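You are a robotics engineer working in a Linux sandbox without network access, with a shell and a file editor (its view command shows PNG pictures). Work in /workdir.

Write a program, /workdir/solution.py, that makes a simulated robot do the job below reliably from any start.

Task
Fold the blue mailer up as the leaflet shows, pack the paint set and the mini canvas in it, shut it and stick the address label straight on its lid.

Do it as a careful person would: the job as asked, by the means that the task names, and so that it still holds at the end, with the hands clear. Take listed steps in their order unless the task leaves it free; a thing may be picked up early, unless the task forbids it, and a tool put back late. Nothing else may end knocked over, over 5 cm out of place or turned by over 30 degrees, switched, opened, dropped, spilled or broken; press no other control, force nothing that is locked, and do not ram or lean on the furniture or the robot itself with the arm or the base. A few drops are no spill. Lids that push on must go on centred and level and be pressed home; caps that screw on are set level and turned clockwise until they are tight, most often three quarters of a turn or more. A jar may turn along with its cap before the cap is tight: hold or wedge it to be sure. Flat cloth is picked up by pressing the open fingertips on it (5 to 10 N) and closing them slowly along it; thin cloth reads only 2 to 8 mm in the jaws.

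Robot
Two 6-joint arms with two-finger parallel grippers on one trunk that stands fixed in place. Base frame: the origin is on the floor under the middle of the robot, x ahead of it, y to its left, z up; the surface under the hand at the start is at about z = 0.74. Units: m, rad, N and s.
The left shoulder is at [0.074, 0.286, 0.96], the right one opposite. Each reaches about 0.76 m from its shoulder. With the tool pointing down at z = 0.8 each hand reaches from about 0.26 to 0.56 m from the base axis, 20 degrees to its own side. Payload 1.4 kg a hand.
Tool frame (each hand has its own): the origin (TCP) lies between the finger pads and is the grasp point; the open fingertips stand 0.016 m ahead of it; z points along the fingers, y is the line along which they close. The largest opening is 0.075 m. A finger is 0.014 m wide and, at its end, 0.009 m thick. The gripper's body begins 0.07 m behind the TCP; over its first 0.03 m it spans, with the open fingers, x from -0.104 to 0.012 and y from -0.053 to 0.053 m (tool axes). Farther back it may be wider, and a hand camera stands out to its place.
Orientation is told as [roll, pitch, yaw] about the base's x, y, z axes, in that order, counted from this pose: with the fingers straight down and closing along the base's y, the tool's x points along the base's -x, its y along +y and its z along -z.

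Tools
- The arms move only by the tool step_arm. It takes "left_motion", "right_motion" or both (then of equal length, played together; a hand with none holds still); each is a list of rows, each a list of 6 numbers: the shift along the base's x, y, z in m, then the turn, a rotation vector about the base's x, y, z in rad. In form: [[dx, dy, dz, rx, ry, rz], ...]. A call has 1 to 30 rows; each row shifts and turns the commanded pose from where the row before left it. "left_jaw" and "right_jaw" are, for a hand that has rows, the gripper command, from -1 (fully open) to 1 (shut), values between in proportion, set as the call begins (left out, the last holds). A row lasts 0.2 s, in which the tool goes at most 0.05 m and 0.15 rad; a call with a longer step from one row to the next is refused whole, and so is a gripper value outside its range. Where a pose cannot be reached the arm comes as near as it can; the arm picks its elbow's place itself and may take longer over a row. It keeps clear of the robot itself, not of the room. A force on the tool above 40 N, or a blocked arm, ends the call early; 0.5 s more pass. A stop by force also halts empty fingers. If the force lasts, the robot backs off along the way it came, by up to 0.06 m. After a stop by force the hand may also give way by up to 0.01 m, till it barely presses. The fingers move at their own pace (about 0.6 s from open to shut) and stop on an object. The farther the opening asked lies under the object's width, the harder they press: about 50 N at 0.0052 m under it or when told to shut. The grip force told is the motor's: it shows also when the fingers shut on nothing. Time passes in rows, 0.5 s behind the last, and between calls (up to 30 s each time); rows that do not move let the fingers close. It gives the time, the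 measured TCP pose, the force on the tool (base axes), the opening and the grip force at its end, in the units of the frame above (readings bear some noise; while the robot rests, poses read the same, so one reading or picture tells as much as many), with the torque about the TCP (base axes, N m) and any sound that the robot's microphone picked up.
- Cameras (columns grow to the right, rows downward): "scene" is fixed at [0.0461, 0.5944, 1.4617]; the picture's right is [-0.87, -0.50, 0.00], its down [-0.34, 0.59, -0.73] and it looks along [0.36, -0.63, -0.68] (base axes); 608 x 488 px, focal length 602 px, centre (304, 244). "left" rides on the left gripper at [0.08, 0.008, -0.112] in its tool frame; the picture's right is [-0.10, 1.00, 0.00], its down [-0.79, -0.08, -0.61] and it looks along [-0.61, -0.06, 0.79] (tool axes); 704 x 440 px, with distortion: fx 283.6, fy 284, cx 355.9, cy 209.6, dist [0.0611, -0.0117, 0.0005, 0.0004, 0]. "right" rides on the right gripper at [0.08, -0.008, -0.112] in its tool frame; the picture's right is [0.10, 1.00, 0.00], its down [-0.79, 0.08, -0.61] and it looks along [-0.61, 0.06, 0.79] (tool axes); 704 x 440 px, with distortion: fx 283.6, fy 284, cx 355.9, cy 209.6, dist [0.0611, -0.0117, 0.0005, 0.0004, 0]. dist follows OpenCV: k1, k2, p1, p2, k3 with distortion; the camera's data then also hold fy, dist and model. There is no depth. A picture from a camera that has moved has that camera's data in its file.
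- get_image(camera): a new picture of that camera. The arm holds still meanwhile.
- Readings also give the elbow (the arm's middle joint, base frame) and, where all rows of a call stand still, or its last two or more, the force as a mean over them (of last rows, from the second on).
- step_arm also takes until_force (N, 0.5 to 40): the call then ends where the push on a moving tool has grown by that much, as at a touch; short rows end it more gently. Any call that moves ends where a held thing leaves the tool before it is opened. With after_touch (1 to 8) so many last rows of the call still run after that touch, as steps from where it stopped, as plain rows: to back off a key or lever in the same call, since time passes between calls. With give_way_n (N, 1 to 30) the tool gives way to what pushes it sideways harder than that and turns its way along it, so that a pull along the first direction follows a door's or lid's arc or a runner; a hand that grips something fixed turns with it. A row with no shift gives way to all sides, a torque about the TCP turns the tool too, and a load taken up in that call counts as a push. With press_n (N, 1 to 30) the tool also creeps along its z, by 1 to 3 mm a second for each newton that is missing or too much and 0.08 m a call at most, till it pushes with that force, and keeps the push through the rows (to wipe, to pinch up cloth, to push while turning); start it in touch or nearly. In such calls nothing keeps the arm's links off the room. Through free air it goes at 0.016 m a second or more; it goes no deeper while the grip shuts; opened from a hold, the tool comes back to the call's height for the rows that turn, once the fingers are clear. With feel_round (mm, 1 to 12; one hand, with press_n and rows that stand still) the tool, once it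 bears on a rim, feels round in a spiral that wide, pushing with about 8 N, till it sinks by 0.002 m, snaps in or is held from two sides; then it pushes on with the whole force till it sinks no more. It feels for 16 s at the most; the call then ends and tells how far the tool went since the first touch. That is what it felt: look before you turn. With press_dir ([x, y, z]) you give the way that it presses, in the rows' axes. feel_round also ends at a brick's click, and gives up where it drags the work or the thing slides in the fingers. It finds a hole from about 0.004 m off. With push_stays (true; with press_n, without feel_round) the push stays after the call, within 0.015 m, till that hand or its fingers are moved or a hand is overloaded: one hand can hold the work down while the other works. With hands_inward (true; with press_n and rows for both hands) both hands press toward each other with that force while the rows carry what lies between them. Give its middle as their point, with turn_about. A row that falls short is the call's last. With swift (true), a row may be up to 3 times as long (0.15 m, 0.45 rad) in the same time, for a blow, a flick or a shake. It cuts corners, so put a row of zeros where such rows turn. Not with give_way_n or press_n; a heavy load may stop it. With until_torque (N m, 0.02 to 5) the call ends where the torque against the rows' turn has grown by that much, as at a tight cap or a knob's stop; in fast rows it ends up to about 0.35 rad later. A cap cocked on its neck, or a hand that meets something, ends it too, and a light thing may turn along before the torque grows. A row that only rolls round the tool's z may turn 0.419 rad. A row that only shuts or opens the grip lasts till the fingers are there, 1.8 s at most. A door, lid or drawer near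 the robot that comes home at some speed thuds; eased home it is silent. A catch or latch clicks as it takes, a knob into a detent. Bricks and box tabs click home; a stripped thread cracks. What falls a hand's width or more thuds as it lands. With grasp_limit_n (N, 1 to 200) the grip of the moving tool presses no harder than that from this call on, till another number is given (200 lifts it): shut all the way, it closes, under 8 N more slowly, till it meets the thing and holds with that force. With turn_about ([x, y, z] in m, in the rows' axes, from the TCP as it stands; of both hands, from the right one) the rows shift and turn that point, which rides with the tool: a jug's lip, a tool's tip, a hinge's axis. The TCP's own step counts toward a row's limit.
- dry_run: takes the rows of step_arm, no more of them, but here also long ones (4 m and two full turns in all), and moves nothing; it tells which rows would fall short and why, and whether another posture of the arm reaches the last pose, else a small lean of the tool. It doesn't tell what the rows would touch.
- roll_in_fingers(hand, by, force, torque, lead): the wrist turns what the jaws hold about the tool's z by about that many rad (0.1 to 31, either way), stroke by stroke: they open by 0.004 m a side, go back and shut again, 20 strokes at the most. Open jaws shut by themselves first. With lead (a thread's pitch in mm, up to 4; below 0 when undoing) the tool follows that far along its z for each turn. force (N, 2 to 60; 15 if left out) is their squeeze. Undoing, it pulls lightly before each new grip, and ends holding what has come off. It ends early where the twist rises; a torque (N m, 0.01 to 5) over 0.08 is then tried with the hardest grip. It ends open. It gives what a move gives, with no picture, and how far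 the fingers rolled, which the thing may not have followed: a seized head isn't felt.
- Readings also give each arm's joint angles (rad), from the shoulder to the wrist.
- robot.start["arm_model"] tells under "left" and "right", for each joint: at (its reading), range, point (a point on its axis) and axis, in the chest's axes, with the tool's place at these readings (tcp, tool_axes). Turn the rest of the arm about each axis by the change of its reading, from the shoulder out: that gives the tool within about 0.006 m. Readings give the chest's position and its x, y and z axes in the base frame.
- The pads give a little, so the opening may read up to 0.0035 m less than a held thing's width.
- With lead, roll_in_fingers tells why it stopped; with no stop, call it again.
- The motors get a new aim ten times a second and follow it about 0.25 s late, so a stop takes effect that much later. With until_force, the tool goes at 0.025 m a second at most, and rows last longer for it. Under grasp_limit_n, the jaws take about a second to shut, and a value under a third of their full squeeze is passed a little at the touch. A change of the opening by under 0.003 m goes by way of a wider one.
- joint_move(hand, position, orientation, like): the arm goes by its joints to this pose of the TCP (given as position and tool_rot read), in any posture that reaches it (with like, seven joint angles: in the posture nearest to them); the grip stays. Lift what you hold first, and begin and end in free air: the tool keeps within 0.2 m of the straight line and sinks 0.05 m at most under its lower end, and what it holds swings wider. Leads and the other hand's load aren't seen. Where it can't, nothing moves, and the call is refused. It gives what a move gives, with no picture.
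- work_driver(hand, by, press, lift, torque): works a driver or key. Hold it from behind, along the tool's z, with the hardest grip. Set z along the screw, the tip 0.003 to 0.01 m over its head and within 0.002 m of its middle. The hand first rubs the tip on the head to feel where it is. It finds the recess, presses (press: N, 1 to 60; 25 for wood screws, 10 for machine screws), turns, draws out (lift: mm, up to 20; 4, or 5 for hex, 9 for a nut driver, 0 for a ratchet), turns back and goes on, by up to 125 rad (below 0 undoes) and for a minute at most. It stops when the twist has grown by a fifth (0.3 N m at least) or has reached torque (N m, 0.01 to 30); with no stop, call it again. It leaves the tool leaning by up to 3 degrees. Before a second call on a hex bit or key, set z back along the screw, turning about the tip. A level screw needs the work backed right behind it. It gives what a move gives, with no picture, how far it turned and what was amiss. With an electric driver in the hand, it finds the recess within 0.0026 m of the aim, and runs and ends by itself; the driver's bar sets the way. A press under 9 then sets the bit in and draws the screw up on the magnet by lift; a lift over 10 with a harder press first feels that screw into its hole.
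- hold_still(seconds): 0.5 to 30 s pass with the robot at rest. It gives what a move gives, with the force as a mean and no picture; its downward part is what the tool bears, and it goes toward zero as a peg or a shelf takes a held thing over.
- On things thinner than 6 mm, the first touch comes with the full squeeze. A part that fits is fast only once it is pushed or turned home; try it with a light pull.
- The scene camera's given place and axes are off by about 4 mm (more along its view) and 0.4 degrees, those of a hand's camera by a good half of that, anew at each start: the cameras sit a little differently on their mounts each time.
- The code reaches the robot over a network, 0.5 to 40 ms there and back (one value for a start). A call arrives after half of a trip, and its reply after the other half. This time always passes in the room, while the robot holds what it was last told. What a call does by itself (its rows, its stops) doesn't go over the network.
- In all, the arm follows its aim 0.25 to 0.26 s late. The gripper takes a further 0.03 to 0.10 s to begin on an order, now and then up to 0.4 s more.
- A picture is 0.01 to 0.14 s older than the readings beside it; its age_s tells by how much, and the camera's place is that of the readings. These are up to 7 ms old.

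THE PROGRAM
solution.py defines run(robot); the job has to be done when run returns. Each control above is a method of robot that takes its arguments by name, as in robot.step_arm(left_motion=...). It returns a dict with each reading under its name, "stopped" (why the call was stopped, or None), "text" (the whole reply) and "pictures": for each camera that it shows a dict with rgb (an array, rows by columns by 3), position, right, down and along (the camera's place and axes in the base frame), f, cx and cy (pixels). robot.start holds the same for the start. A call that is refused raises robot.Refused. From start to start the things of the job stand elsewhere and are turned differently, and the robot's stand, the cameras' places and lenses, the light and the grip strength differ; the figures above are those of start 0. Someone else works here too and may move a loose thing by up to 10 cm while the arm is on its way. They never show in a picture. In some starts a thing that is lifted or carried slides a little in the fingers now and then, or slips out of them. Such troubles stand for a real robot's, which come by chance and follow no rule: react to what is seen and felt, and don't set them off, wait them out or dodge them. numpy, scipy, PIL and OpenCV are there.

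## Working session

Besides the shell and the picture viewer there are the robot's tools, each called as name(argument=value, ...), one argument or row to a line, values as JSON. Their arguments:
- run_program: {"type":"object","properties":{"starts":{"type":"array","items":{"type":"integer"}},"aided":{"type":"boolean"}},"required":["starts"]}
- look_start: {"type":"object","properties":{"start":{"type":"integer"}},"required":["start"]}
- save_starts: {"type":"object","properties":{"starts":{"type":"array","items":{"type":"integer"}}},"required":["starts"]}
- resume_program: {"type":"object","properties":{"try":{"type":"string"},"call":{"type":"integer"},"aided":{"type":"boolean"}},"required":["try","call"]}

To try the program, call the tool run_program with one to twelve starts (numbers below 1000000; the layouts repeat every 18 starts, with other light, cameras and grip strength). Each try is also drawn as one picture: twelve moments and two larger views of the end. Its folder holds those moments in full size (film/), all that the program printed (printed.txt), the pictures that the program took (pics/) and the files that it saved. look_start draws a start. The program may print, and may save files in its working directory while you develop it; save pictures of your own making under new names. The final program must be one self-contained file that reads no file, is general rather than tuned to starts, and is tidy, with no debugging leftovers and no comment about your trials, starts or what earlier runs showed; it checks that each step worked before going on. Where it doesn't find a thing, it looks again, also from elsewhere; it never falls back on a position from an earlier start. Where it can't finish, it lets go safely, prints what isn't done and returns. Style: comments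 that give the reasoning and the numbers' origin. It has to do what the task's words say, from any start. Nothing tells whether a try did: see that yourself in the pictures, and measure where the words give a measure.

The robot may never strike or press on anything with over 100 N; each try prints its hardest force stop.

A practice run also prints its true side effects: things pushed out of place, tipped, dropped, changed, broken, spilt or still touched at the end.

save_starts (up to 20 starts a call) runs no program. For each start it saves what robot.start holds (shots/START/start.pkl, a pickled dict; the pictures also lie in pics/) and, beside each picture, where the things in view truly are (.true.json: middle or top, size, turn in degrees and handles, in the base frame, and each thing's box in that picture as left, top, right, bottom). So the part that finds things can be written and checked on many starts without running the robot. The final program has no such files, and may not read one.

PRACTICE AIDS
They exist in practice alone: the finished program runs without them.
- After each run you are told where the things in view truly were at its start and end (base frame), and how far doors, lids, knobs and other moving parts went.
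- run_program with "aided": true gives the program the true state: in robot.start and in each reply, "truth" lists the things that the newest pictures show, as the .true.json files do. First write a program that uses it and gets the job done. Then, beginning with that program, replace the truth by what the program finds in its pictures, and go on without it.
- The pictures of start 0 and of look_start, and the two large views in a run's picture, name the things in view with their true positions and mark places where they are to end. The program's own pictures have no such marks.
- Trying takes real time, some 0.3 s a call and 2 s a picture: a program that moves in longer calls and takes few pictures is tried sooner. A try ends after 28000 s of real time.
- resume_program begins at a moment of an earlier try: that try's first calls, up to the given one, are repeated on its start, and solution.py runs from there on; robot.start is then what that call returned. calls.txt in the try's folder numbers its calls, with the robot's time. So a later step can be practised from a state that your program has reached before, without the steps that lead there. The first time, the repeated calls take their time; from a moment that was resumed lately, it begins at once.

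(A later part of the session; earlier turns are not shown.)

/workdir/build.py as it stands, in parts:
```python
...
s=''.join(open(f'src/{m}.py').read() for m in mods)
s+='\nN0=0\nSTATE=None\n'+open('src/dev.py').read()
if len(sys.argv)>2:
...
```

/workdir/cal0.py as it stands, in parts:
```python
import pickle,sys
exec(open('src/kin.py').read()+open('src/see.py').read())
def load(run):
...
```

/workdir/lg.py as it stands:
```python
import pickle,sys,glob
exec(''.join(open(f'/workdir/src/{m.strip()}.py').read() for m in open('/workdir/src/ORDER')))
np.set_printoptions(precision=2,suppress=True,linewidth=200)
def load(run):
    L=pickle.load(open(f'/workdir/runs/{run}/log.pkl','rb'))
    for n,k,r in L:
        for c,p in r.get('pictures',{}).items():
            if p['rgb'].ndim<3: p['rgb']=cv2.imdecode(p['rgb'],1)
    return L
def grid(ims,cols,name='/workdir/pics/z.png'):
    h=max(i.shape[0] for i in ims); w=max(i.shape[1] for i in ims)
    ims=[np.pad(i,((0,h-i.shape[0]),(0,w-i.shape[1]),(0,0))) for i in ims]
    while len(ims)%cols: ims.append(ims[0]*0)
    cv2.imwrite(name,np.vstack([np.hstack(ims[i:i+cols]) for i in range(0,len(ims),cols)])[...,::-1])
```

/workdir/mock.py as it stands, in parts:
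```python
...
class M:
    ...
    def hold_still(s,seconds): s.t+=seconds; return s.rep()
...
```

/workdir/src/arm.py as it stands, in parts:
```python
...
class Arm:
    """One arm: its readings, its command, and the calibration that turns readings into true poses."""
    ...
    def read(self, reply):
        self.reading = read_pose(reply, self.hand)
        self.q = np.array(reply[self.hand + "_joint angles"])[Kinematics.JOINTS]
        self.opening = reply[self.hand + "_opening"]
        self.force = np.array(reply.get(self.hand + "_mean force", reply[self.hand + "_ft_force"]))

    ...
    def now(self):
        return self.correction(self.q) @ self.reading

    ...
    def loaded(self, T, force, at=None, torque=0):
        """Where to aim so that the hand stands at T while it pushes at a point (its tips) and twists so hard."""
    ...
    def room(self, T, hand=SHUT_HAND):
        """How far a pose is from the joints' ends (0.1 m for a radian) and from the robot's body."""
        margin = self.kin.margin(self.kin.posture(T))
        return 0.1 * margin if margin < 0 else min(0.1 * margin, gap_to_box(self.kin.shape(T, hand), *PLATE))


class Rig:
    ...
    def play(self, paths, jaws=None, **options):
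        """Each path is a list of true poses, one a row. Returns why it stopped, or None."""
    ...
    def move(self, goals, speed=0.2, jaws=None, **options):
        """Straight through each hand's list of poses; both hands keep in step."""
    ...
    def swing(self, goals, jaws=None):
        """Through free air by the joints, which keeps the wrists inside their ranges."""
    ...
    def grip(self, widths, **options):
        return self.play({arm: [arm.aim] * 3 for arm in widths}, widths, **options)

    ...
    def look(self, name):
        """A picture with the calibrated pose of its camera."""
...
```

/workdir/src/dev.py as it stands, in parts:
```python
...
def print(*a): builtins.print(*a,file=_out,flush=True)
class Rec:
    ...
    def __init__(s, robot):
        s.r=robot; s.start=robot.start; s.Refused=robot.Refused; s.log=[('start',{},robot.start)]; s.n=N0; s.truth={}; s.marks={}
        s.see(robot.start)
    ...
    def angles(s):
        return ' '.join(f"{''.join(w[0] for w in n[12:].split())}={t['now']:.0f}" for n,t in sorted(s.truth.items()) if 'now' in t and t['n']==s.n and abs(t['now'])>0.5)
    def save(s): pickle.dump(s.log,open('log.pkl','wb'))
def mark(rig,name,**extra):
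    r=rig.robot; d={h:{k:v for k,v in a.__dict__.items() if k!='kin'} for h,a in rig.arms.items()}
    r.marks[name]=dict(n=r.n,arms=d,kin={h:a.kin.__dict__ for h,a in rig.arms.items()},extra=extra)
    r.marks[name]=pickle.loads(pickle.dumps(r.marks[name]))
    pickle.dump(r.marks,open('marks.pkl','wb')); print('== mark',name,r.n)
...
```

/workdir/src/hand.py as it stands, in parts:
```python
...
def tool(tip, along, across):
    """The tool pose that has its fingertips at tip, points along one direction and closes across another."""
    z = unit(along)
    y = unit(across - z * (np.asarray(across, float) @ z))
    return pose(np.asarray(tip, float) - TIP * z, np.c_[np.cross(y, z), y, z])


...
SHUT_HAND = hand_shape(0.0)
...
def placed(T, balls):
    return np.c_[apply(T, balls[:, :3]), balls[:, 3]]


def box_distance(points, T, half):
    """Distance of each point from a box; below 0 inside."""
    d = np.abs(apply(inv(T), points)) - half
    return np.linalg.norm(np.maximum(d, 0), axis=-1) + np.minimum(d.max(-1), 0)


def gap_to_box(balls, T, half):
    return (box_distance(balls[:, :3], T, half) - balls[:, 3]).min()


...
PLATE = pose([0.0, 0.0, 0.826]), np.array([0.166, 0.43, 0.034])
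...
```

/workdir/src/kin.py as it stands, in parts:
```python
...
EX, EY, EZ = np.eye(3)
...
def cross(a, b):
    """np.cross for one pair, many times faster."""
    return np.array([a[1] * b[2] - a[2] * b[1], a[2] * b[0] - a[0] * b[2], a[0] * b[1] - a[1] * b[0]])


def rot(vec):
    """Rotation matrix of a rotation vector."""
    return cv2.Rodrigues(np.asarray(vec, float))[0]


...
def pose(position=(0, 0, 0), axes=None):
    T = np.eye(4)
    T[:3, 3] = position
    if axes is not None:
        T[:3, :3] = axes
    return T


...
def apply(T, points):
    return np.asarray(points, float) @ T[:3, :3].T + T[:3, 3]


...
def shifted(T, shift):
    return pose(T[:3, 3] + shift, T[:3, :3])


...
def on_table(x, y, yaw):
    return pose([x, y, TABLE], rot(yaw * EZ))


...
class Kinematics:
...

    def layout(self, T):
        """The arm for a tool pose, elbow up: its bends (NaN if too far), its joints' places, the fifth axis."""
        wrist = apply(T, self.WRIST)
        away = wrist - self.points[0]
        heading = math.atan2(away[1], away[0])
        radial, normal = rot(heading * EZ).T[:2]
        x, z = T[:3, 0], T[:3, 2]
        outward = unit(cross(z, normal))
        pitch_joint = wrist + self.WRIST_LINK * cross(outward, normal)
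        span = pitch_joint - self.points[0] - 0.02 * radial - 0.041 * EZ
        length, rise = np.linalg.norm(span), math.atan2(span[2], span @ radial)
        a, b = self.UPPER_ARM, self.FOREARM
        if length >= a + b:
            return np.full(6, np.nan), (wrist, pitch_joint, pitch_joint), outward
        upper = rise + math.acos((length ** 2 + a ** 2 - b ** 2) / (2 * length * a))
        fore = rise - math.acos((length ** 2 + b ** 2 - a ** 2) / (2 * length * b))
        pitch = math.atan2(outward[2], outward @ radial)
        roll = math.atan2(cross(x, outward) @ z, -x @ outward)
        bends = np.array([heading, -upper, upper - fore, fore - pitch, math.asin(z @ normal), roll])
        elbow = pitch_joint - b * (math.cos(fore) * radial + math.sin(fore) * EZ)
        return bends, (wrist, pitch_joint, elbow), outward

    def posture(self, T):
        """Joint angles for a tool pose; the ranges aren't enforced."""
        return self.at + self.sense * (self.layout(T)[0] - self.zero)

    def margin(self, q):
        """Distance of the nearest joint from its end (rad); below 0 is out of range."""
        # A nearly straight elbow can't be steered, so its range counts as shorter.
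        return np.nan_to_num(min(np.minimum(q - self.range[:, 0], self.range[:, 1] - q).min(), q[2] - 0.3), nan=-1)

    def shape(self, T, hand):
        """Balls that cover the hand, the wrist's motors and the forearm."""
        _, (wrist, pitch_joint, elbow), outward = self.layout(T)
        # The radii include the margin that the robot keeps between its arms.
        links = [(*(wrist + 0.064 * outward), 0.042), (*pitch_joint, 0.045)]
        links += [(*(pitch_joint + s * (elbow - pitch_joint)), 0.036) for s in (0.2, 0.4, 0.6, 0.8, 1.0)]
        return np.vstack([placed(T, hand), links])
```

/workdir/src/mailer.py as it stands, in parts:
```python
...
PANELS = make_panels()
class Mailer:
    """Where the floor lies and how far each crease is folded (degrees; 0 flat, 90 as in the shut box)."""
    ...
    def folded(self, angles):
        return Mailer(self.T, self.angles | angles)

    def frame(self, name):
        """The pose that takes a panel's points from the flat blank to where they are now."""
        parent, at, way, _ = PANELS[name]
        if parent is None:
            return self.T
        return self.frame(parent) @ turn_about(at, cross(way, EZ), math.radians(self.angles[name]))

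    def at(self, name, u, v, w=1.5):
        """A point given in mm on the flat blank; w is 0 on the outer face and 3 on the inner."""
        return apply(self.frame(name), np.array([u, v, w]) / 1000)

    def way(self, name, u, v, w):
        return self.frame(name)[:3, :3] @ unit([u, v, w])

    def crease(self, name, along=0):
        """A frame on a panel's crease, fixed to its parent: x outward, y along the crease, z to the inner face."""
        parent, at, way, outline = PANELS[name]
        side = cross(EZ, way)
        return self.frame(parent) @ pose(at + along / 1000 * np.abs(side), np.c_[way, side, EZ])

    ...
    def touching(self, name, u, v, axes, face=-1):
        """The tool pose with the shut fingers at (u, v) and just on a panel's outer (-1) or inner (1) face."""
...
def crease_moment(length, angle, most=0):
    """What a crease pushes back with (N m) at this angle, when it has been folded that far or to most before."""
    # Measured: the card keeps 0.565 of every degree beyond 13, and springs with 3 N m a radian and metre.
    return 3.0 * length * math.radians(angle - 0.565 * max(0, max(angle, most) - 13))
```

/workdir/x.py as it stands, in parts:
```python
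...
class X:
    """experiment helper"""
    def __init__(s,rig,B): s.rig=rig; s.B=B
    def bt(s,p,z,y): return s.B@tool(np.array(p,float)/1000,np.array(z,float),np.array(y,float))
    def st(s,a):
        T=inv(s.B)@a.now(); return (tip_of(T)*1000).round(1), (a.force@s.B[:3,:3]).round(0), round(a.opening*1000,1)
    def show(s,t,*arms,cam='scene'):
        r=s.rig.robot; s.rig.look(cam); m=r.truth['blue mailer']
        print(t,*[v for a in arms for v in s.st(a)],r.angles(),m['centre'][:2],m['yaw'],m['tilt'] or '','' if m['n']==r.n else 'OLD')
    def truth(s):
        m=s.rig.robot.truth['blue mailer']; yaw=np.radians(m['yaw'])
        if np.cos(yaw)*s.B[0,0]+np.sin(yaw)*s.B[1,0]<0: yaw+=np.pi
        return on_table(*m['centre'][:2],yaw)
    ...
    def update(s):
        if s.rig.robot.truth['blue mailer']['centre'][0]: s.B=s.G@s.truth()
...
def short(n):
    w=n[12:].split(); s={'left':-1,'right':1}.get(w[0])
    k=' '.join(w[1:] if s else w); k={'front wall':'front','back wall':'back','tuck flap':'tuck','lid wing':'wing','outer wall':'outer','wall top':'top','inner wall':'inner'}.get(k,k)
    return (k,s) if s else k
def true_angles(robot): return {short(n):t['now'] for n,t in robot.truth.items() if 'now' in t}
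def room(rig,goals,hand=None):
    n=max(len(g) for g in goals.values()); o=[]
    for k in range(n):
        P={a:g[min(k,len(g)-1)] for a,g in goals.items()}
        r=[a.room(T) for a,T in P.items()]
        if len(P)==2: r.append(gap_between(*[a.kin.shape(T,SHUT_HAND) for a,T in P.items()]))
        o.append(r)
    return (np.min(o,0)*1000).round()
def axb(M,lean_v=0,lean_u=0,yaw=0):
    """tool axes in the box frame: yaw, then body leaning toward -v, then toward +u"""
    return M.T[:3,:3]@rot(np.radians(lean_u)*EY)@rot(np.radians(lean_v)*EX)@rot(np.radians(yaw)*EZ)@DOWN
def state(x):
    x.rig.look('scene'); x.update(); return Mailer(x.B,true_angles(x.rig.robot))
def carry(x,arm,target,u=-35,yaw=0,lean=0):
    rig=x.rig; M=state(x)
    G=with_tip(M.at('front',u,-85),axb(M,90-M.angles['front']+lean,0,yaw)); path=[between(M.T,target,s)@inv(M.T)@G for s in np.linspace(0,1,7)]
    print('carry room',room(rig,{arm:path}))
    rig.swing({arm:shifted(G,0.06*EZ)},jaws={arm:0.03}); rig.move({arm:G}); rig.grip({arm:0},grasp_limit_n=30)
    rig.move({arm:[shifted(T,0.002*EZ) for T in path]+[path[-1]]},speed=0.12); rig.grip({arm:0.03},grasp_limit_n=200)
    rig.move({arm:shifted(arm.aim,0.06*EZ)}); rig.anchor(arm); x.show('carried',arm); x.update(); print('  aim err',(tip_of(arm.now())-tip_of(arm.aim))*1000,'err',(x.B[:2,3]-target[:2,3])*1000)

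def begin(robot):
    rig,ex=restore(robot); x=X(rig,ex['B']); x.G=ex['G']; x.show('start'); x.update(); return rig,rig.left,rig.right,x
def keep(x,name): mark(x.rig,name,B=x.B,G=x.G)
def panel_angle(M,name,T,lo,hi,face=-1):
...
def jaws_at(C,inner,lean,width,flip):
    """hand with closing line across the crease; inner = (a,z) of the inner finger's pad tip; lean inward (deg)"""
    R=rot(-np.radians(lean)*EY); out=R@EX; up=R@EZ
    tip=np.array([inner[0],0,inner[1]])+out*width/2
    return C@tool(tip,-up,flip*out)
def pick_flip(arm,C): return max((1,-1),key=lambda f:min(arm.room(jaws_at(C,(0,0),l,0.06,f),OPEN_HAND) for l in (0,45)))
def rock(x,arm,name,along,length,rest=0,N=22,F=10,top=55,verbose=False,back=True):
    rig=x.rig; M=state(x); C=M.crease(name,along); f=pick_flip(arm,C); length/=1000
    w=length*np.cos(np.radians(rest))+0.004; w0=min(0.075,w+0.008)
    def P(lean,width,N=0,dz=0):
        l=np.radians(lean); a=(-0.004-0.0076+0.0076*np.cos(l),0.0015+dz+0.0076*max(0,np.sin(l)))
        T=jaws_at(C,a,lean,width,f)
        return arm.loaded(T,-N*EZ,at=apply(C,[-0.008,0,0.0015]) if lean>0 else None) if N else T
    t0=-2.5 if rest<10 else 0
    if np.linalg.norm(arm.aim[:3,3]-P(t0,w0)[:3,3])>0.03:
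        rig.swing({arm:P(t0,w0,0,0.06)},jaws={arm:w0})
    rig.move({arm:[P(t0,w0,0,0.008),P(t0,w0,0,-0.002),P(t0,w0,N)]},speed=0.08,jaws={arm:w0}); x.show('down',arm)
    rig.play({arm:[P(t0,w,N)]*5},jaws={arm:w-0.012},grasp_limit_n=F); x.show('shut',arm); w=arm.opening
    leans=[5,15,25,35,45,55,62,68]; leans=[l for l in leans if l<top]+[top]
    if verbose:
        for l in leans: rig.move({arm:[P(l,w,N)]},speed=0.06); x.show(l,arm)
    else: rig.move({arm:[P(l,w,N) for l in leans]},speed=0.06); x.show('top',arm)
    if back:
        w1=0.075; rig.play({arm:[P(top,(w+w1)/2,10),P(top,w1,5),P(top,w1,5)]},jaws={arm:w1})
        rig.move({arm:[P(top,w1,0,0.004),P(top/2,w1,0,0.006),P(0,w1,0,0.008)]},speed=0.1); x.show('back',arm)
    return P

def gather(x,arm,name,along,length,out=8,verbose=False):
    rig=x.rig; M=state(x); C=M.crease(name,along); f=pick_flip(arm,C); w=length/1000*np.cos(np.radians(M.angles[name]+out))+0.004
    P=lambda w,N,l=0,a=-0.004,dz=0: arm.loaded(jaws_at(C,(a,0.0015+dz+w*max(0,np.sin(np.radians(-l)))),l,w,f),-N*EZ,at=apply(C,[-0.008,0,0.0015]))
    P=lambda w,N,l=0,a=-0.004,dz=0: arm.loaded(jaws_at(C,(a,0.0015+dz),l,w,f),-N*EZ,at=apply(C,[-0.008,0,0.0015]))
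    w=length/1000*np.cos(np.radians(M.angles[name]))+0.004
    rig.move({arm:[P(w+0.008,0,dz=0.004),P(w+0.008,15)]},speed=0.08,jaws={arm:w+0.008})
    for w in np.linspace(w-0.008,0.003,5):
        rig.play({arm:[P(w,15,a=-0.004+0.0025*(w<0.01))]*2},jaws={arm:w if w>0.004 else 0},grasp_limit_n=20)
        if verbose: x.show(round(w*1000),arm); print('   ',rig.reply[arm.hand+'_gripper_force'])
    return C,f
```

```bash
cd /workdir; cp src/kin.py old/kin_scalar.py; python3 - <<'E'
s=open('src/kin.py').read()
old=s[s.index("    def layout(self, T):"):]
new='''    def layout(self, T):
        """The arm for tool poses, elbow up: its bends (NaN if too far), its joints' places, the fifth axis."""
        x, z = T[..., :3, 0], T[..., :3, 2]
        wrist = T[..., :3, :3] @ self.WRIST + T[..., :3, 3]
        away = wrist - self.points[0]
        heading = np.arctan2(away[..., 1], away[..., 0])
        radial = np.stack([np.cos(heading), np.sin(heading), 0 * heading], -1)
        normal = np.cross(EZ, radial)
        outward = np.cross(z, normal)
        outward /= np.linalg.norm(outward, axis=-1, keepdims=True) + 1e-12
        pitch_joint = wrist + self.WRIST_LINK * np.cross(outward, normal)
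        span = pitch_joint - self.points[0] - 0.02 * radial - 0.041 * EZ
        length, rise = np.linalg.norm(span, axis=-1), np.arctan2(span[..., 2], dot(span, radial))
        a, b = self.UPPER_ARM, self.FOREARM
        length = np.where((length < a + b) & (length > a - b), length, np.nan)
        upper = rise + np.arccos((length ** 2 + a ** 2 - b ** 2) / (2 * length * a))
        fore = rise - np.arccos((length ** 2 + b ** 2 - a ** 2) / (2 * length * b))
        pitch = np.arctan2(outward[..., 2], dot(outward, radial))
        roll = np.arctan2(dot(np.cross(x, outward), z), -dot(x, outward))
        bends = np.stack([heading, -upper, upper - fore, fore - pitch, np.arcsin(dot(z, normal)), roll], -1)
        elbow = pitch_joint - b * np.nan_to_num(np.cos(fore)[..., None] * radial + np.sin(fore)[..., None] * EZ)
        return bends, (wrist, pitch_joint, elbow), outward

    def posture(self, T):
        """Joint angles for tool poses; the ranges aren't enforced."""
        return self.at + self.sense * (self.layout(T)[0] - self.zero)

    def margin(self, q):
        """Distance of the nearest joint from its end (rad); below 0 is out of range."""
        # A nearly straight elbow can't be steered, so its range counts as shorter.
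        ends = np.minimum(q - self.range[:, 0], self.range[:, 1] - q).min(-1)
        return np.nan_to_num(np.minimum(ends, q[..., 2] - 0.3), nan=-1)

    def shape(self, T, hand):
        """Balls that cover the hand, the wrist's motors and the forearm."""
        _, (wrist, pitch_joint, elbow), outward = self.layout(T)
        centres = [wrist + 0.064 * outward] + [pitch_joint + s * (elbow - pitch_joint) for s in np.linspace(0, 1, 6)]
        centres = np.stack(centres, -2)
        # The radii include the margin that the robot keeps between its arms.
        radii = np.broadcast_to(np.c_[[0.042, 0.045] + [0.036] * 5], centres.shape[:-1] + (1,))
        return np.concatenate([placed(T, hand), np.concatenate([centres, radii], -1)], -2)
'''
s=s.replace(old,new).replace("def rot(vec):",'''def dot(a, b):
    return (a * b).sum(-1)


def rot(vec):''')
open('src/kin.py','w').write(s)
s=open('src/hand.py').read()
s=s.replace('''    return np.c_[apply(T, balls[:, :3]), balls[:, 3]]''','''    """Balls carried to one pose or to many."""
    centres = balls[:, :3] @ np.swapaxes(T[..., :3, :3], -1, -2) + T[..., None, :3, 3]
    return np.concatenate([centres, np.broadcast_to(balls[:, 3:], centres.shape[:-1] + (1,))], -1)''')
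s=s.replace("return (box_distance(balls[:, :3], T, half) - balls[:, 3]).min()","return (box_distance(balls[..., :3], T, half) - balls[..., 3]).min(-1)")
open('src/hand.py','w').write(s)
s=open('src/arm.py').read()
s=s.replace("        return 0.1 * margin if margin < 0 else min(0.1 * margin, gap_to_box(self.kin.shape(T, hand), *PLATE))","        return np.minimum(0.1 * margin, gap_to_box(self.kin.shape(T, hand), *PLATE))")
open('src/arm.py','w').write(s)
E
cat >> x.py <<'E'
def grasp_on(M,name,u,v,flip,tilt=0):
    """jaws shut on a panel, tips at (u,v), the hand lying in the panel's plane beyond its free edge, tilted in that plane"""
    F=M.frame(name); way=PANELS[name][2]
    return tool(M.at(name,u,v),-F[:3,:3]@rot(np.radians(tilt)*EZ)@way,flip*F[:3,2])
def link_path(M,flip,U=0):
    A=[grasp_on(M.folded({'back':b,'lid':0,'tuck':t}),'tuck',U,209,flip) for b,t in ((0,90),(15,72),(30,48),(45,20),(55,0))]
    seq=((55,0),(70,-18),(85,-32),(100,-45),(115,-57),(130,-68),(143,-78))
    B=[grasp_on(M.folded({'back':b,'lid':l,'tuck':0}),'lid',U,182,flip) for b,l in seq]
    return A,B,seq
E
cat > st.py <<'E'
exec(open('lg.py').read()); exec(open('x.py').read())
start=pickle.load(open('shots/10/start.pkl','rb'))
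L,R=Arm(start,'left'),Arm(start,'right')
FEED=(pose([0.401,0.245,0.777]),np.array([0.06,0.06,0.038]))
def grid_st(xs,ys,yaws): return np.array([on_table(x,y,np.radians(a)) for x in xs for y in ys for a in yaws])
def score(S,paths,boxes=()):
    out=np.full(len(S),1.0)
    for a,(P,hand) in paths.items():
        T=S[:,None]@np.array(P)[None]; m=0.1*a.kin.margin(a.kin.posture(T)).min(1); out=np.minimum(out,m)
    ok=np.where(out>0)[0]
    for i in range(0,len(ok),200):
        k=ok[i:i+200]
        for a,(P,hand) in paths.items():
            b=a.kin.shape(S[k][:,None]@np.array(P)[None],hand)
            for bx in (PLATE,*boxes): out[k]=np.minimum(out[k],gap_to_box(b,*bx).min(1))
    return out
def table(xs,ys,yaws,alts,boxes=(),need=0.01):
    S=grid_st(xs,ys,yaws); sc=np.max([score(S,p,boxes) for p in alts],0).reshape(len(xs),len(ys),len(yaws))
    print('x',xs)
    for j,y in enumerate(ys):
        row=[]
        for i in range(len(xs)):
            ok=sc[i,j]>need; s='';k=0
            while k<len(ok):
                if ok[k]:
                    e=k
                    while e+1<len(ok) and ok[e+1]: e+=1
                    s+=f'{yaws[k]}..{yaws[e]} '; k=e+1
                else: k+=1
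            row.append(s or '-')
        print(round(y,2),' | '.join(row))
M0=Mailer(np.eye(4)); YAWS=list(range(-180,180,10))
E
cat > t4.py <<'E'
exec(open('st.py').read())
M=M0.folded({'front':82})
for W,H in ((L,R),):
  for tuck in (0,1):
    alts=[]
    for f in (1,-1):
        A,B,_=link_path(M,f); C=M.crease('tuck')
        D=[jaws_at(C,(0,0.002),l,0.06,g) for l in (0,45) for g in (1,-1) if jaws_at(C,(0,0),0,0,g)[:3,1]@A[0][:3,1]>0]
        for yaw in (0,180): alts.append({W:(A+B+D*tuck,SHUT_HAND),H:([M.touching('floor',-20,-10,axb(M,20,0,yaw),1)],SHUT_HAND)})
    table([0.26,0.3,0.34,0.38,0.42],[-0.2,-0.15,-0.1,-0.05,0,0.05],YAWS,alts,[FEED])
E
time python3 t4.py
```

```text
x [0.26, 0.3, 0.34, 0.38, 0.42]
-0.2 - | 0..0  | -10..20  | 0..40  | 10..50 
-0.15 - | 0..0  | -20..20  | -10..40  | 0..50 
-0.1 - | 0..0  | -30..20  | -20..40  | -10..50 
-0.05 - | - | -30..-30  | 40..40  | 30..60 
0 - | - | - | - | 40..40 60..60 
0.05 - | - | - | - | 40..40 
x [0.26, 0.3, 0.34, 0.38, 0.42]
-0.2 - | - | - | - | -
-0.15 - | - | - | - | -
-0.1 - | - | -30..-20  | - | -
-0.05 - | - | - | - | -
0 - | - | - | - | -
0.05 - | - | - | - | -
real	0m1.999s
user	0m1.433s
sys	0m0.791s
```

```bash
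cd /workdir; cat > e33.py <<'E'
def main(robot):
    rig,L,R,x=begin(robot)
    carry(x,R,on_table(0.34,-0.105,np.radians(-25)),u=30)
    rig.swing({R:shifted(R.aim,[-0.02,-0.1,0.05])},jaws={R:0})
    for k in range(2):
        rock(x,L,'tuck',0,52.3,rest=true_angles(robot)['tuck'],top=42,N=21,F=9)
    C,f=gather(x,L,'tuck',0,52.3); rig.grip({L:0},grasp_limit_n=200); x.show('gathered',L)
    M=state(x); f=max((1,-1),key=lambda f:link_path(M,f)[0][0][:3,1]@L.now()[:3,1]); A,Bp,seq=link_path(M,f)
    H=M.touching('floor',-20,-10,axb(M,20),1); print(room(rig,{L:A+Bp,R:[H]}))
    rig.swing({R:shifted(H,-0.08*H[:3,2])}); rig.move({R:[shifted(H,0.008*EZ),shifted(H,-0.003*EZ),R.loaded(H,-18*EZ)]},speed=0.08)
    for T in A: rig.move({L:T},speed=0.1); x.show('A',L)
    keep(x,'m')
    rig.grip({L:0.010}); rig.move({L:Bp[0]},speed=0.06); x.show('slid',L); rig.grip({L:0}); x.show('gripped',L)
    def ld(T,b,l,k=1):
        m=M.folded({'back':b,'lid':l}); Mb=crease_moment(0.17,b)+0.04*max(0,b-135); Ml=crease_moment(0.157,-l) if l<-13 else 0.008*-l
        n=(Mb+Ml)/0.059; ax=min(25,n/max(0.3,np.sin(np.radians(-l))))*min(1,-l/30)
        sh=(n-ax*np.sin(np.radians(-l)))/np.cos(np.radians(l)) if l>-60 else 0
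        F=k*(ax*m.way('lid',0,-1,0)+sh*m.way('lid',0,0,1))
        return L.loaded(T,F,at=m.at('lid',0,108.2),torque=k*m.way('lid',-1,0,0)*Ml)
    for T,(b,l) in zip(Bp,seq):
        s=rig.move({L:ld(T,b,l)},speed=0.06); x.show((b,l,s),L,R)
        if s: break
    robot.hold_still(seconds=5); x.show('held',L)
    back=[grasp_on(M.folded({'back':b,'lid':l,'tuck':0}),'lid',0,182,f) for b,l in ((130,-68),(110,-55),(90,-42))]
    rig.move({L:back},speed=0.08); x.show('back',L)
    rig.grip({L:0.02}); rig.move({L:shifted(L.aim,-0.10*L.aim[:3,2])}); rig.move({R:[H,shifted(H,-0.09*H[:3,2])]}); x.show('up'); x.update(); keep(x,'c')
E
./b e33 043_start10 b
```

```text
resume 043_start10 122
```

resume_program(
  try="043_start10",
  call=122,
  aided=true,
)

```text
start 10: the program ran to its end; ended at 145 s after 11 calls; force stops 0; side effects: none; picture: runs/044_start10/film.png
truly, at the start (base frame, m): blue mailer middle [0.41, -0.138, 0.742], turned -11.0 degrees; paint set middle [0.496, -0.4, 0.749], turned 36.0 degrees; blue mailer inside top [0.411, -0.134, 0.743], turned -11.0 degrees; mini canvas middle [0.255, -0.41, 0.748], turned 147.0 degrees; address label middle [0.353, 0.245, 0.815], turned -90.0 degrees; blue mailer left back ear middle [0.32, -0.042, 0.742], turned to -0.0 degrees (shut 90.0, open 0.0); blue mailer left front ear middle [0.291, -0.193, 0.742], turned to -0.0 degrees (shut 90.0, open 0.0); blue mailer left lid wing middle [0.343, 0.033, 0.742], turned to -0.0 degrees (shut 90.0, open 0.0); blue mailer left wall top middle [0.262, -0.109, 0.742], turned to -0.0 degrees (shut 90.0, open 0.0); blue mailer left inner wall middle [0.23, -0.103, 0.742], turned to -0.0 degrees (shut 90.0, open 0.0); blue mailer left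 outer wall middle [0.294, -0.116, 0.742], turned to -0.0 degrees (shut 90.0, open 0.0); blue mailer front wall middle [0.395, -0.215, 0.742], turned to -0.0 degrees (shut 90.0, open 0.0); blue mailer back wall middle [0.425, -0.061, 0.742], turned to -0.0 degrees (shut 90.0, open 0.0); blue mailer lid middle [0.44, 0.014, 0.742], turned to -0.0 degrees (shut 90.0, open 0.0); blue mailer tuck flap middle [0.454, 0.086, 0.742], turned to 0.0 degrees (shut 90.0, open 0.0); blue mailer right front ear middle [0.499, -0.234, 0.742], turned to -0.0 degrees (shut 90.0, open 0.0)
truly, at the end (base frame, m): blue mailer middle [0.34, -0.108, 0.742], turned -24.0 degrees; paint set middle [0.496, -0.4, 0.749], turned 36.0 degrees; blue mailer inside top [0.341, -0.104, 0.743], turned -24.0 degrees; mini canvas middle [0.255, -0.41, 0.748], turned 147.0 degrees; blue mailer front wall middle [0.317, -0.158, 0.77], turned to 79.5 degrees (shut 90.0, open 0.0); blue mailer right front ear middle [0.414, -0.201, 0.769], turned to -1.2 degrees (shut 90.0, open 0.0); blue mailer left front ear middle [0.22, -0.114, 0.769], turned to -1.1 degrees (shut 90.0, open 0.0); blue mailer right outer wall middle [0.447, -0.157, 0.742], turned to 0.4 degrees (shut 90.0, open 0.0); blue mailer right wall top middle [0.477, -0.17, 0.742], turned to 0.0 degrees (shut 90.0, open 0.0); blue mailer right inner wall middle [0.506, -0.183, 0.742], turned to -0.0 degrees (shut 90.0, open 0.0); blue mailer left outer wall middle [0.232, -0.06, 0.742], turned to 0.3 degrees (shut 90.0, open 0.0); blue mailer right back ear middle [0.468, -0.082, 0.742], turned to 0.1 degrees (shut 90.0, open 0.0); blue mailer back wall middle [0.372, -0.036, 0.742], turned to 0.0 degrees (shut 90.0, open 0.0); easel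 cheek middle [0.331, -0.558, 0.827], turned -90.0 degrees; blue mailer left wall top middle [0.202, -0.046, 0.742], turned to -0.1 degrees (shut 90.0, open 0.0); label feeder middle [0.401, 0.245, 0.777], turned -90.0 degrees
truly, parts that move: blue mailer left back ear turns from 90 (shut) to 0 (open) degrees: -0 at the start, -0 to 0.1 on the way, 0.1 at the end; blue mailer left front ear turns from 90 (shut) to 0 (open) degrees: -0 at the start, -4.6 to 0.1 on the way, -1.1 at the end; blue mailer left lid wing turns from 90 (shut) to 0 (open) degrees: -0 at the start, -0 to -0 on the way, 0 at the end; blue mailer left wall top turns from 90 (shut) to 0 (open) degrees: -0 at the start, -0.1 to -0 on the way, -0.1 at the end; blue mailer left inner wall turns from 90 (shut) to 0 (open) degrees: -0 at the start, -0 to -0 on the way, -0 at the end; blue mailer left outer wall turns from 90 (shut) to 0 (open) degrees: -0 at the start, -0 to 0.3 on the way, 0.3 at the end; blue mailer front wall turns from 90 (shut) to 0 (open) degrees: -0 at the start, -0 to 137 on the way, 79.5 at the end; blue mailer back wall turns from 90 (shut) to 0 (open) degrees: -0 at the start, -0 to 2.8 on the way, 0 at the end
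EXC
```

```bash
cd /workdir; ./o
```

```text
## runs/044_start10
start fw=80 lfe=-1 rfe=-1 [0.34, -0.137] -1.0  
carry room [84.]
carried [  0.9 -33.3  96.2] [ 4.  1. -1.] 30.6 fw=80 lfe=-1 rfe=-1 [0.34, -0.108] -24.0  
  aim err [-0.08  0.6  -0.8 ] err [3.22 0.2 ]
Traceback (most recent call last):
  File "solution.py", line 845, in run
    try: main(rec)
         ~~~~^^^^^
  File "solution.py", line 984, in main
    rock(x,L,'tuck',0,52.3,rest=true_angles(robot)['tuck'],top=42,N=21,F=9)
                                ~~~~~~~~~~~~~~~~~~^^^^^^^^
KeyError: 'tuck'
```

```bash
cd /workdir; python3 - <<'E'
s=open('x.py').read()
s=s.replace("def true_angles(robot): return {short(n):t['now'] for n,t in robot.truth.items() if 'now' in t}","def true_angles(robot): return {n:0.0 for n in PANELS}|KNOWN|{short(n):t['now'] for n,t in robot.truth.items() if 'now' in t}\nKNOWN={}")
s=s.replace("x.G=ex['G'];","x.G=ex['G']; KNOWN.update(ex.get('angles',{}));").replace("mark(x.rig,name,B=x.B,G=x.G)","mark(x.rig,name,B=x.B,G=x.G,angles=true_angles(x.rig.robot))")
s=s.replace("        r=s.rig.robot; s.rig.look(cam); m=r.truth['blue mailer']\n","        r=s.rig.robot; n0=r.n\n        for c in ([cam] if cam else s.cams): s.rig.look(c)\n        for v in r.truth.values():\n            if v['n']>n0: v['n']=r.n\n        m=r.truth['blue mailer']\n").replace("cam='scene'):","cam=None):").replace("s.rig=rig; s.B=B","s.rig=rig; s.B=B; s.cams=['scene']")
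s=s.replace("    x.rig.look('scene'); x.update(); return","    [x.rig.look(c) for c in x.cams]; x.update(); return")
open('x.py','w').write(s)
E
sed -i "s/    rig.swing({R:shifted(R.aim,\[-0.02/    x.cams=['scene','left']; rig.swing({R:shifted(R.aim,[-0.02/" e33.py; ./b e33 043_start10 b
```

```text
resume 043_start10 122
```

resume_program(
  try="043_start10",
  call=122,
  aided=true,
)

```text
start 10: the program ran to its end; ended at 208 s after 111 calls; force stops 1, the hardest at 40 N; side effects: none; picture: runs/045_start10/film.png
truly, at the start (base frame, m): blue mailer middle [0.41, -0.138, 0.742], turned -11.0 degrees; paint set middle [0.496, -0.4, 0.749], turned 36.0 degrees; blue mailer inside top [0.411, -0.134, 0.743], turned -11.0 degrees; mini canvas middle [0.255, -0.41, 0.748], turned 147.0 degrees; address label middle [0.353, 0.245, 0.815], turned -90.0 degrees; blue mailer left back ear middle [0.32, -0.042, 0.742], turned to -0.0 degrees (shut 90.0, open 0.0); blue mailer left front ear middle [0.291, -0.193, 0.742], turned to -0.0 degrees (shut 90.0, open 0.0); blue mailer left lid wing middle [0.343, 0.033, 0.742], turned to -0.0 degrees (shut 90.0, open 0.0); blue mailer left wall top middle [0.262, -0.109, 0.742], turned to -0.0 degrees (shut 90.0, open 0.0); blue mailer left inner wall middle [0.23, -0.103, 0.742], turned to -0.0 degrees (shut 90.0, open 0.0); blue mailer left outer wall middle [0.294, -0.116, 0.742], turned to -0.0 degrees (shut 90.0, open 0.0); blue mailer front wall middle [0.395, -0.215, 0.742], turned to -0.0 degrees (shut 90.0, open 0.0); blue mailer back wall middle [0.425, -0.061, 0.742], turned to -0.0 degrees (shut 90.0, open 0.0); blue mailer lid middle [0.44, 0.014, 0.742], turned to -0.0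 degrees (shut 90.0, open 0.0); blue mailer tuck flap middle [0.454, 0.086, 0.742], turned to 0.0 degrees (shut 90.0, open 0.0); blue mailer right front ear middle [0.499, -0.234, 0.742], turned to -0.0 degrees (shut 90.0, open 0.0)
truly, at the end (base frame, m): blue mailer middle [0.344, -0.103, 0.742], turned -24.0 degrees; paint set middle [0.496, -0.4, 0.749], turned 36.0 degrees; blue mailer inside top [0.346, -0.099, 0.743], turned -24.0 degrees; mini canvas middle [0.255, -0.41, 0.748], turned 147.0 degrees; address label middle [0.353, 0.245, 0.815], turned -90.0 degrees; blue mailer front wall middle [0.322, -0.153, 0.77], turned to 79.1 degrees (shut 90.0, open 0.0); blue mailer left front ear middle [0.225, -0.109, 0.769], turned to -1.1 degrees (shut 90.0, open 0.0); blue mailer right front ear middle [0.419, -0.196, 0.769], turned to -1.1 degrees (shut 90.0, open 0.0); blue mailer left outer wall middle [0.236, -0.055, 0.742], turned to 0.1 degrees (shut 90.0, open 0.0); blue mailer back wall middle [0.376, -0.031, 0.742], turned to 0.0 degrees (shut 90.0, open 0.0); blue mailer left wall top middle [0.207, -0.041, 0.742], turned to -0.1 degrees (shut 90.0, open 0.0); blue mailer right outer wall middle [0.452, -0.151, 0.742], turned to 0.3 degrees (shut 90.0, open 0.0); blue mailer left back ear middle [0.279, 0.011, 0.742], turned to 0.1 degrees (shut 90.0, open 0.0); blue mailer lid middle [0.408, 0.039, 0.742], turned to -0.0 degrees (shut 90.0, open 0.0); blue mailer left inner wall middle [0.177, -0.028, 0.742], turned to -0.0 degrees (shut 90.0, open 0.0); blue mailer right wall top middle [0.482, -0.165, 0.742], turned to 0.0 degrees (shut 90.0, open 0.0)
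truly, parts that move: blue mailer left back ear turns from 90 (shut) to 0 (open) degrees: -0 at the start, -0 to 0.1 on the way, 0.1 at the end; blue mailer left front ear turns from 90 (shut) to 0 (open) degrees: -0 at the start, -1.1 to -0 on the way, -1.1 at the end; blue mailer left lid wing turns from 90 (shut) to 0 (open) degrees: -0 at the start, -0 to 0.4 on the way, 0.3 at the end; blue mailer left wall top turns from 90 (shut) to 0 (open) degrees: -0 at the start, -0.1 to -0 on the way, -0.1 at the end; blue mailer left inner wall turns from 90 (shut) to 0 (open) degrees: -0 at the start, -0 to -0 on the way, -0 at the end; blue mailer left outer wall turns from 90 (shut) to 0 (open) degrees: -0 at the start, -0 to 0.3 on the way, 0.1 at the end; blue mailer front wall turns from 90 (shut) to 0 (open) degrees: -0 at the start, -0 to 80.1 on the way, 79.1 at the end; blue mailer back wall turns from 90 (shut) to 0 (open) degrees: -0 at the start, -0 to -0 on the way, 0 at the end
```

```bash
cd /workdir; ./o
```

```text
## runs/045_start10
start fw=80 lfe=-1 rfe=-1 [0.34, -0.137] -1.0  
carry room [84.]
carried [  1.1 -33.5  95.7] [ 0. -0. -2.] 30.4 fw=80 lfe=-1 rbe=1 rfe=-1 row=1 [0.341, -0.108] -25.0  
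  aim err [ 0.16  0.38 -1.27] err [4.22 0.2 ]
down [ -6.8 233.1  -3.9] [ 5. -1. 29.] 63.8 fw=80 lfe=-1 rbe=1 rfe=-1 [0.341, -0.108] -25.0  
shut [ -6.9 230.8  -3.9] [ 1.  0. 27.] 61.7 fw=80 lfe=-1 rbe=1 rfe=-1 rlw=1 [0.341, -0.107] -25.0  
top [ -3.8 213.6  15.8] [ 1.  2. 18.] 44.0 fw=80 rbe=1 rfe=-1 rlw=1 [0.342, -0.107] -25.0  
back [ -1.7 237.1  10. ] [ 7.  1. -2.] 75.3 fw=80 lfe=-1 rbe=1 rfe=-1 rlw=1 [0.342, -0.107] -25.0  
down [ -5.2 233.3  -3.8] [ 1. -1. 26.] 63.9 fw=80 lfe=-1 rbe=1 rfe=-1 rlw=1 [0.342, -0.106] -25.0  
shut [ -5.6 231.   -4. ] [ 4.  1. 27.] 60.8 fw=80 lfe=-1 rbe=1 rfe=-1 rlw=1 [0.342, -0.105] -25.0  
top [ -2.4 214.2  15.5] [ 1.  0. 20.] 43.4 fw=80 rbe=1 rfe=-1 rlw=1 [0.343, -0.104] -25.0  
back [ -2.6 238.    9.8] [-4. -1. -1.] 74.9 fw=80 lfe=-1 rbe=1 rfe=-1 rlw=1 [0.343, -0.104] -25.0  
gathered [ -3.8 204.9   2.6] [ 3. -0.  4.] 0.0 fw=80 lfe=-1 rbe=1 rfe=-1 rlw=1 [0.344, -0.103] -24.0  
[38. 44.  4.]
A [ -1.6 204.6   3.7] [ 9. -1. -2.] 0.0 fw=80 lfe=-1 rbe=1 rfe=-1 rlw=1 [0.344, -0.103] -24.0  
A [ -1.5 198.6  43.2] [ 7. -1. -2.] 0.0 fw=80 rbe=1 rfe=-1 rlw=1 [0.344, -0.103] -24.0  
A [ -1.1 184.3  79.1] [ 3. -1. -2.] 0.0 fw=80 lfe=-1 rbe=1 rfe=-1 rlw=1 [0.344, -0.103] -24.0  
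A [  0.2 160.7 110.8] [ 7.  0. -1.] 0.0 fw=80 lfe=-1 rbe=1 rfe=-1 [0.344, -0.103] -24.0  
A [ -0.6 141.8 128.6] [-3.  0. -1.] 0.0 fw=80 lfe=-1 rbe=1 rfe=-1 [0.344, -0.103] -24.0  
== mark m 194
slid [ -1.  126.3 109.1] [-8.  0. -0.] 10.3 fw=80 lfe=-1 rbe=1 rfe=-1 [0.344, -0.103] -24.0  
gripped [ -1.  126.3 109.1] [1. 0. 1.] 0.1 fw=80 lfe=-1 rbe=1 rfe=-1 [0.344, -0.103] -24.0  
(55, 0, None) [ -1.9 105.7 125.9] [1. 0. 0.] 0.1 [-20.5 -15.7  -0.1] [ 1. -2. 26.] 0.0 fw=80 lfe=-1 rbe=1 rfe=-1 rlw=1 [0.344, -0.103] -24.0  
(70, -18, None) [ -9.3  92.2 113. ] [2. 0. 0.] 0.1 [-20.4 -15.7  -0.1] [ 1. -1. 26.] 0.0 fw=80 lfe=-1 rbe=1 rfe=-1 rlw=1 [0.344, -0.103] -24.0  
(85, -32, None) [ -9.4  87.5 100.7] [-7.  1. -0.] 0.1 [-20.5 -15.6  -0.1] [-1. -2. 26.] 0.0 fw=80 lfe=-1 rbe=1 rfe=-1 rlw=1 [0.344, -0.103] -24.0  
(100, -45, None) [ -8.5  70.7 103.4] [-7.  1. -0.] 0.1 [-20.4 -15.7  -0.1] [ 0. -1. 25.] 0.0 fw=80 lfe=-1 rbe=1 rfe=-1 [0.344, -0.103] -24.0  
(115, -57, None) [ -8.7  53.9 101.2] [-6.  2. -0.] 0.1 [-20.5 -15.6  -0.1] [ 1. -1. 25.] 0.0 fw=80 lfe=-1 rbe=1 rfe=-1 [0.344, -0.103] -24.0  
(130, -68, None) [-7.8 37.9 94.2] [-9.  2.  0.] 0.1 [-20.4 -15.5  -0.1] [-0. -2. 26.] 0.0 fw=80 lfe=-1 rbe=1 rfe=-1 [0.344, -0.103] -24.0  
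(143, -78, None) [-10.1  27.7  79.9] [-2.  1. -0.] 0.1 [-20.4 -15.5  -0.1] [ 0. -1. 26.] 0.0 fw=80 lfe=-1 rbe=1 rfe=-1 [0.344, -0.103] -24.0  
held [-10.1  27.7  79.9] [-2.  1. -0.] 0.1 fw=80 lfe=-1 rbe=1 rfe=-1 [0.344, -0.103] -24.0  
back [  1.4 102.4 115.1] [-1. -0.  1.] 0.1 fw=80 lfe=-1 rbe=1 rfe=-1 rlw=1 [0.344, -0.103] -24.0  
up fw=79 lfe=-1 rbe=1 rfe=-1 [0.344, -0.103] -24.0  
== mark c 233
```

```bash
cd /workdir; python3 - <<'E'
s=open('x.py').read()
a=s.index("def rock("); b=s.index("def gather(")
s=s[:a]+'''def rock(x,arm,name,along,length,rest=0,N=22,F=11,top=45):
    rig=x.rig; M=state(x); C=M.crease(name,along); f=pick_flip(arm,C); length/=1000
    w=length*np.cos(np.radians(rest))+0.004; w0=min(0.075,w+0.012)
    def P(lean,width,N=0,dz=0,a=-0.004):
        l=np.radians(lean); T=jaws_at(C,(a-0.0076+0.0076*np.cos(l),0.0015+dz+0.0076*max(0,np.sin(l))),lean,width,f)
        return arm.loaded(T,-N*EZ,at=apply(C,[-0.008,0,0.0015]) if lean>=0 else None) if N else T
    t0=-3.5 if rest<10 else 0; a0=-0.004-(w0-w)/2
    if np.linalg.norm(arm.aim[:3,3]-P(t0,w0)[:3,3])>0.03:
        rig.swing({arm:P(t0,w0,0,0.06,a0)},jaws={arm:w0})
    rig.move({arm:[P(t0,w0,0,0.008,a0),P(t0,w0,0,-0.002,a0),P(t0,w0,N*.7,0,a0)]},speed=0.08,jaws={arm:w0}); print('down',*x.st(arm),rig.reply[arm.hand+'_wrist_torque'])
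    rig.play({arm:[P(t0,w,N*.7)]},jaws={arm:w-0.001},grasp_limit_n=30); print('shut',*x.st(arm),rig.reply[arm.hand+'_gripper_force'])
    rig.play({arm:[P(t0,w,N)]*2},jaws={arm:w-0.014},grasp_limit_n=F); print('lim',*x.st(arm),rig.reply[arm.hand+'_gripper_force']); w=arm.opening
    rig.move({arm:[P(l,w-0.00012*l,N) for l in np.linspace(0,top,6)]},speed=0.06); x.show(('top',rig.reply[arm.hand+'_gripper_force']),arm)
    w=arm.opening; w1=0.075; rig.play({arm:[P(top,(w+w1)/2,10),P(top,w1,5),P(top,w1,5)]},jaws={arm:w1})
    rig.move({arm:[P(top,w1,0,0.004),P(top/2,w1,0,0.006),P(0,w1,0,0.008)]},speed=0.1); x.show('back',arm)

'''+s[b:]
s=s.replace("if 'now' in t and t['n']==s.n and abs(t['now'])>0.5","")
open('x.py','w').write(s)
s=open('src/dev.py').read()
s=s.replace("and abs(t['now'])>0.5)","and abs(t['now']-s.last.get(n,0))>1.5 and not s.last.update({n:t['now']}))").replace("s.marks={}","s.marks={}; s.last={}")
open('src/dev.py','w').write(s)
s=open('e33.py').read()
s=s.replace("top=42,N=21,F=9)","top=42)").replace("    M=state(x); f=max(","    if true_angles(robot)['tuck']<60: return\n    M=state(x); f=max(").replace("x.cams=['scene','left'];","keep(x,'t'); x.cams=['scene','left'];")
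open('e33.py','w').write(s)
E
./b e33 043_start10 b
```

```text
resume 043_start10 122
```

resume_program(
  try="043_start10",
  call=122,
  aided=true,
)

```text
start 10: the program ran to its end; ended at 221 s after 105 calls; force stops 1, the hardest at 40 N; side effects: none; picture: runs/046_start10/film.png
truly, at the start (base frame, m): blue mailer middle [0.41, -0.138, 0.742], turned -11.0 degrees; paint set middle [0.496, -0.4, 0.749], turned 36.0 degrees; blue mailer inside top [0.411, -0.134, 0.743], turned -11.0 degrees; mini canvas middle [0.255, -0.41, 0.748], turned 147.0 degrees; address label middle [0.353, 0.245, 0.815], turned -90.0 degrees; blue mailer left back ear middle [0.32, -0.042, 0.742], turned to -0.0 degrees (shut 90.0, open 0.0); blue mailer left front ear middle [0.291, -0.193, 0.742], turned to -0.0 degrees (shut 90.0, open 0.0); blue mailer left lid wing middle [0.343, 0.033, 0.742], turned to -0.0 degrees (shut 90.0, open 0.0); blue mailer left wall top middle [0.262, -0.109, 0.742], turned to -0.0 degrees (shut 90.0, open 0.0); blue mailer left inner wall middle [0.23, -0.103, 0.742], turned to -0.0 degrees (shut 90.0, open 0.0); blue mailer left outer wall middle [0.294, -0.116, 0.742], turned to -0.0 degrees (shut 90.0, open 0.0); blue mailer front wall middle [0.395, -0.215, 0.742], turned to -0.0 degrees (shut 90.0, open 0.0); blue mailer back wall middle [0.425, -0.061, 0.742], turned to -0.0 degrees (shut 90.0, open 0.0); blue mailer lid middle [0.44, 0.014, 0.742], turned to -0.0 degrees (shut 90.0, open 0.0); blue mailer tuck flap middle [0.454, 0.086, 0.742], turned to 0.0 degrees (shut 90.0, open 0.0); blue mailer right front ear middle [0.499, -0.234, 0.742], turned to -0.0 degrees (shut 90.0, open 0.0)
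truly, at the end (base frame, m): blue mailer middle [0.337, -0.099, 0.741], turned -24.0 degrees; paint set middle [0.496, -0.4, 0.749], turned 36.0 degrees; blue mailer inside top [0.338, -0.095, 0.743], turned -24.0 degrees; mini canvas middle [0.255, -0.41, 0.748], turned 147.0 degrees; address label middle [0.353, 0.245, 0.815], turned -90.0 degrees; blue mailer tuck flap middle [0.392, 0.027, 0.886], turned to 13.0 degrees (shut 90.0, open 0.0); blue mailer front wall middle [0.315, -0.149, 0.77], turned to 77.2 degrees (shut 90.0, open 0.0); blue mailer left front ear middle [0.217, -0.107, 0.769], turned to -1.0 degrees (shut 90.0, open 0.0); blue mailer back wall middle [0.357, -0.052, 0.771], turned to 86.1 degrees (shut 90.0, open 0.0); blue mailer lid middle [0.372, -0.018, 0.833], turned to -43.4 degrees (shut 90.0, open 0.0); blue mailer right front ear middle [0.412, -0.192, 0.769], turned to -1.1 degrees (shut 90.0, open 0.0); blue mailer left outer wall middle [0.229, -0.051, 0.742], turned to 0.1 degrees (shut 90.0, open 0.0); blue mailer left back ear middle [0.268, 0.0, 0.769], turned to -32.2 degrees (shut 90.0, open 0.0); blue mailer left lid wing middle [0.282, 0.021, 0.833], turned to 1.2 degrees (shut 90.0, open 0.0); blue mailer right lid wing middle [0.462, -0.058, 0.833], turned to 1.2 degrees (shut 90.0, open 0.0); blue mailer left wall top middle [0.199, -0.038, 0.742], turned to -0.1 degrees (shut 90.0, open 0.0)
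truly, parts that move: blue mailer left back ear turns from 90 (shut) to 0 (open) degrees: -0 at the start, -61.2 to 0.4 on the way, -32.2 at the end; blue mailer left front ear turns from 90 (shut) to 0 (open) degrees: -0 at the start, -1.1 to -0 on the way, -1 at the end; blue mailer left lid wing turns from 90 (shut) to 0 (open) degrees: -0 at the start, -0 to 1.4 on the way, 1.2 at the end; blue mailer left wall top turns from 90 (shut) to 0 (open) degrees: -0 at the start, -0.1 to -0 on the way, -0.1 at the end; blue mailer left inner wall turns from 90 (shut) to 0 (open) degrees: -0 at the start, -0 to -0 on the way, -0 at the end; blue mailer left outer wall turns from 90 (shut) to 0 (open) degrees: -0 at the start, -0 to 0.3 on the way, 0.1 at the end; blue mailer front wall turns from 90 (shut) to 0 (open) degrees: -0 at the start, -0 to 80.1 on the way, 77.2 at the end; blue mailer back wall turns from 90 (shut) to 0 (open) degrees: -0 at the start, -0 to 155.7 on the way, 86.1 at the end
```

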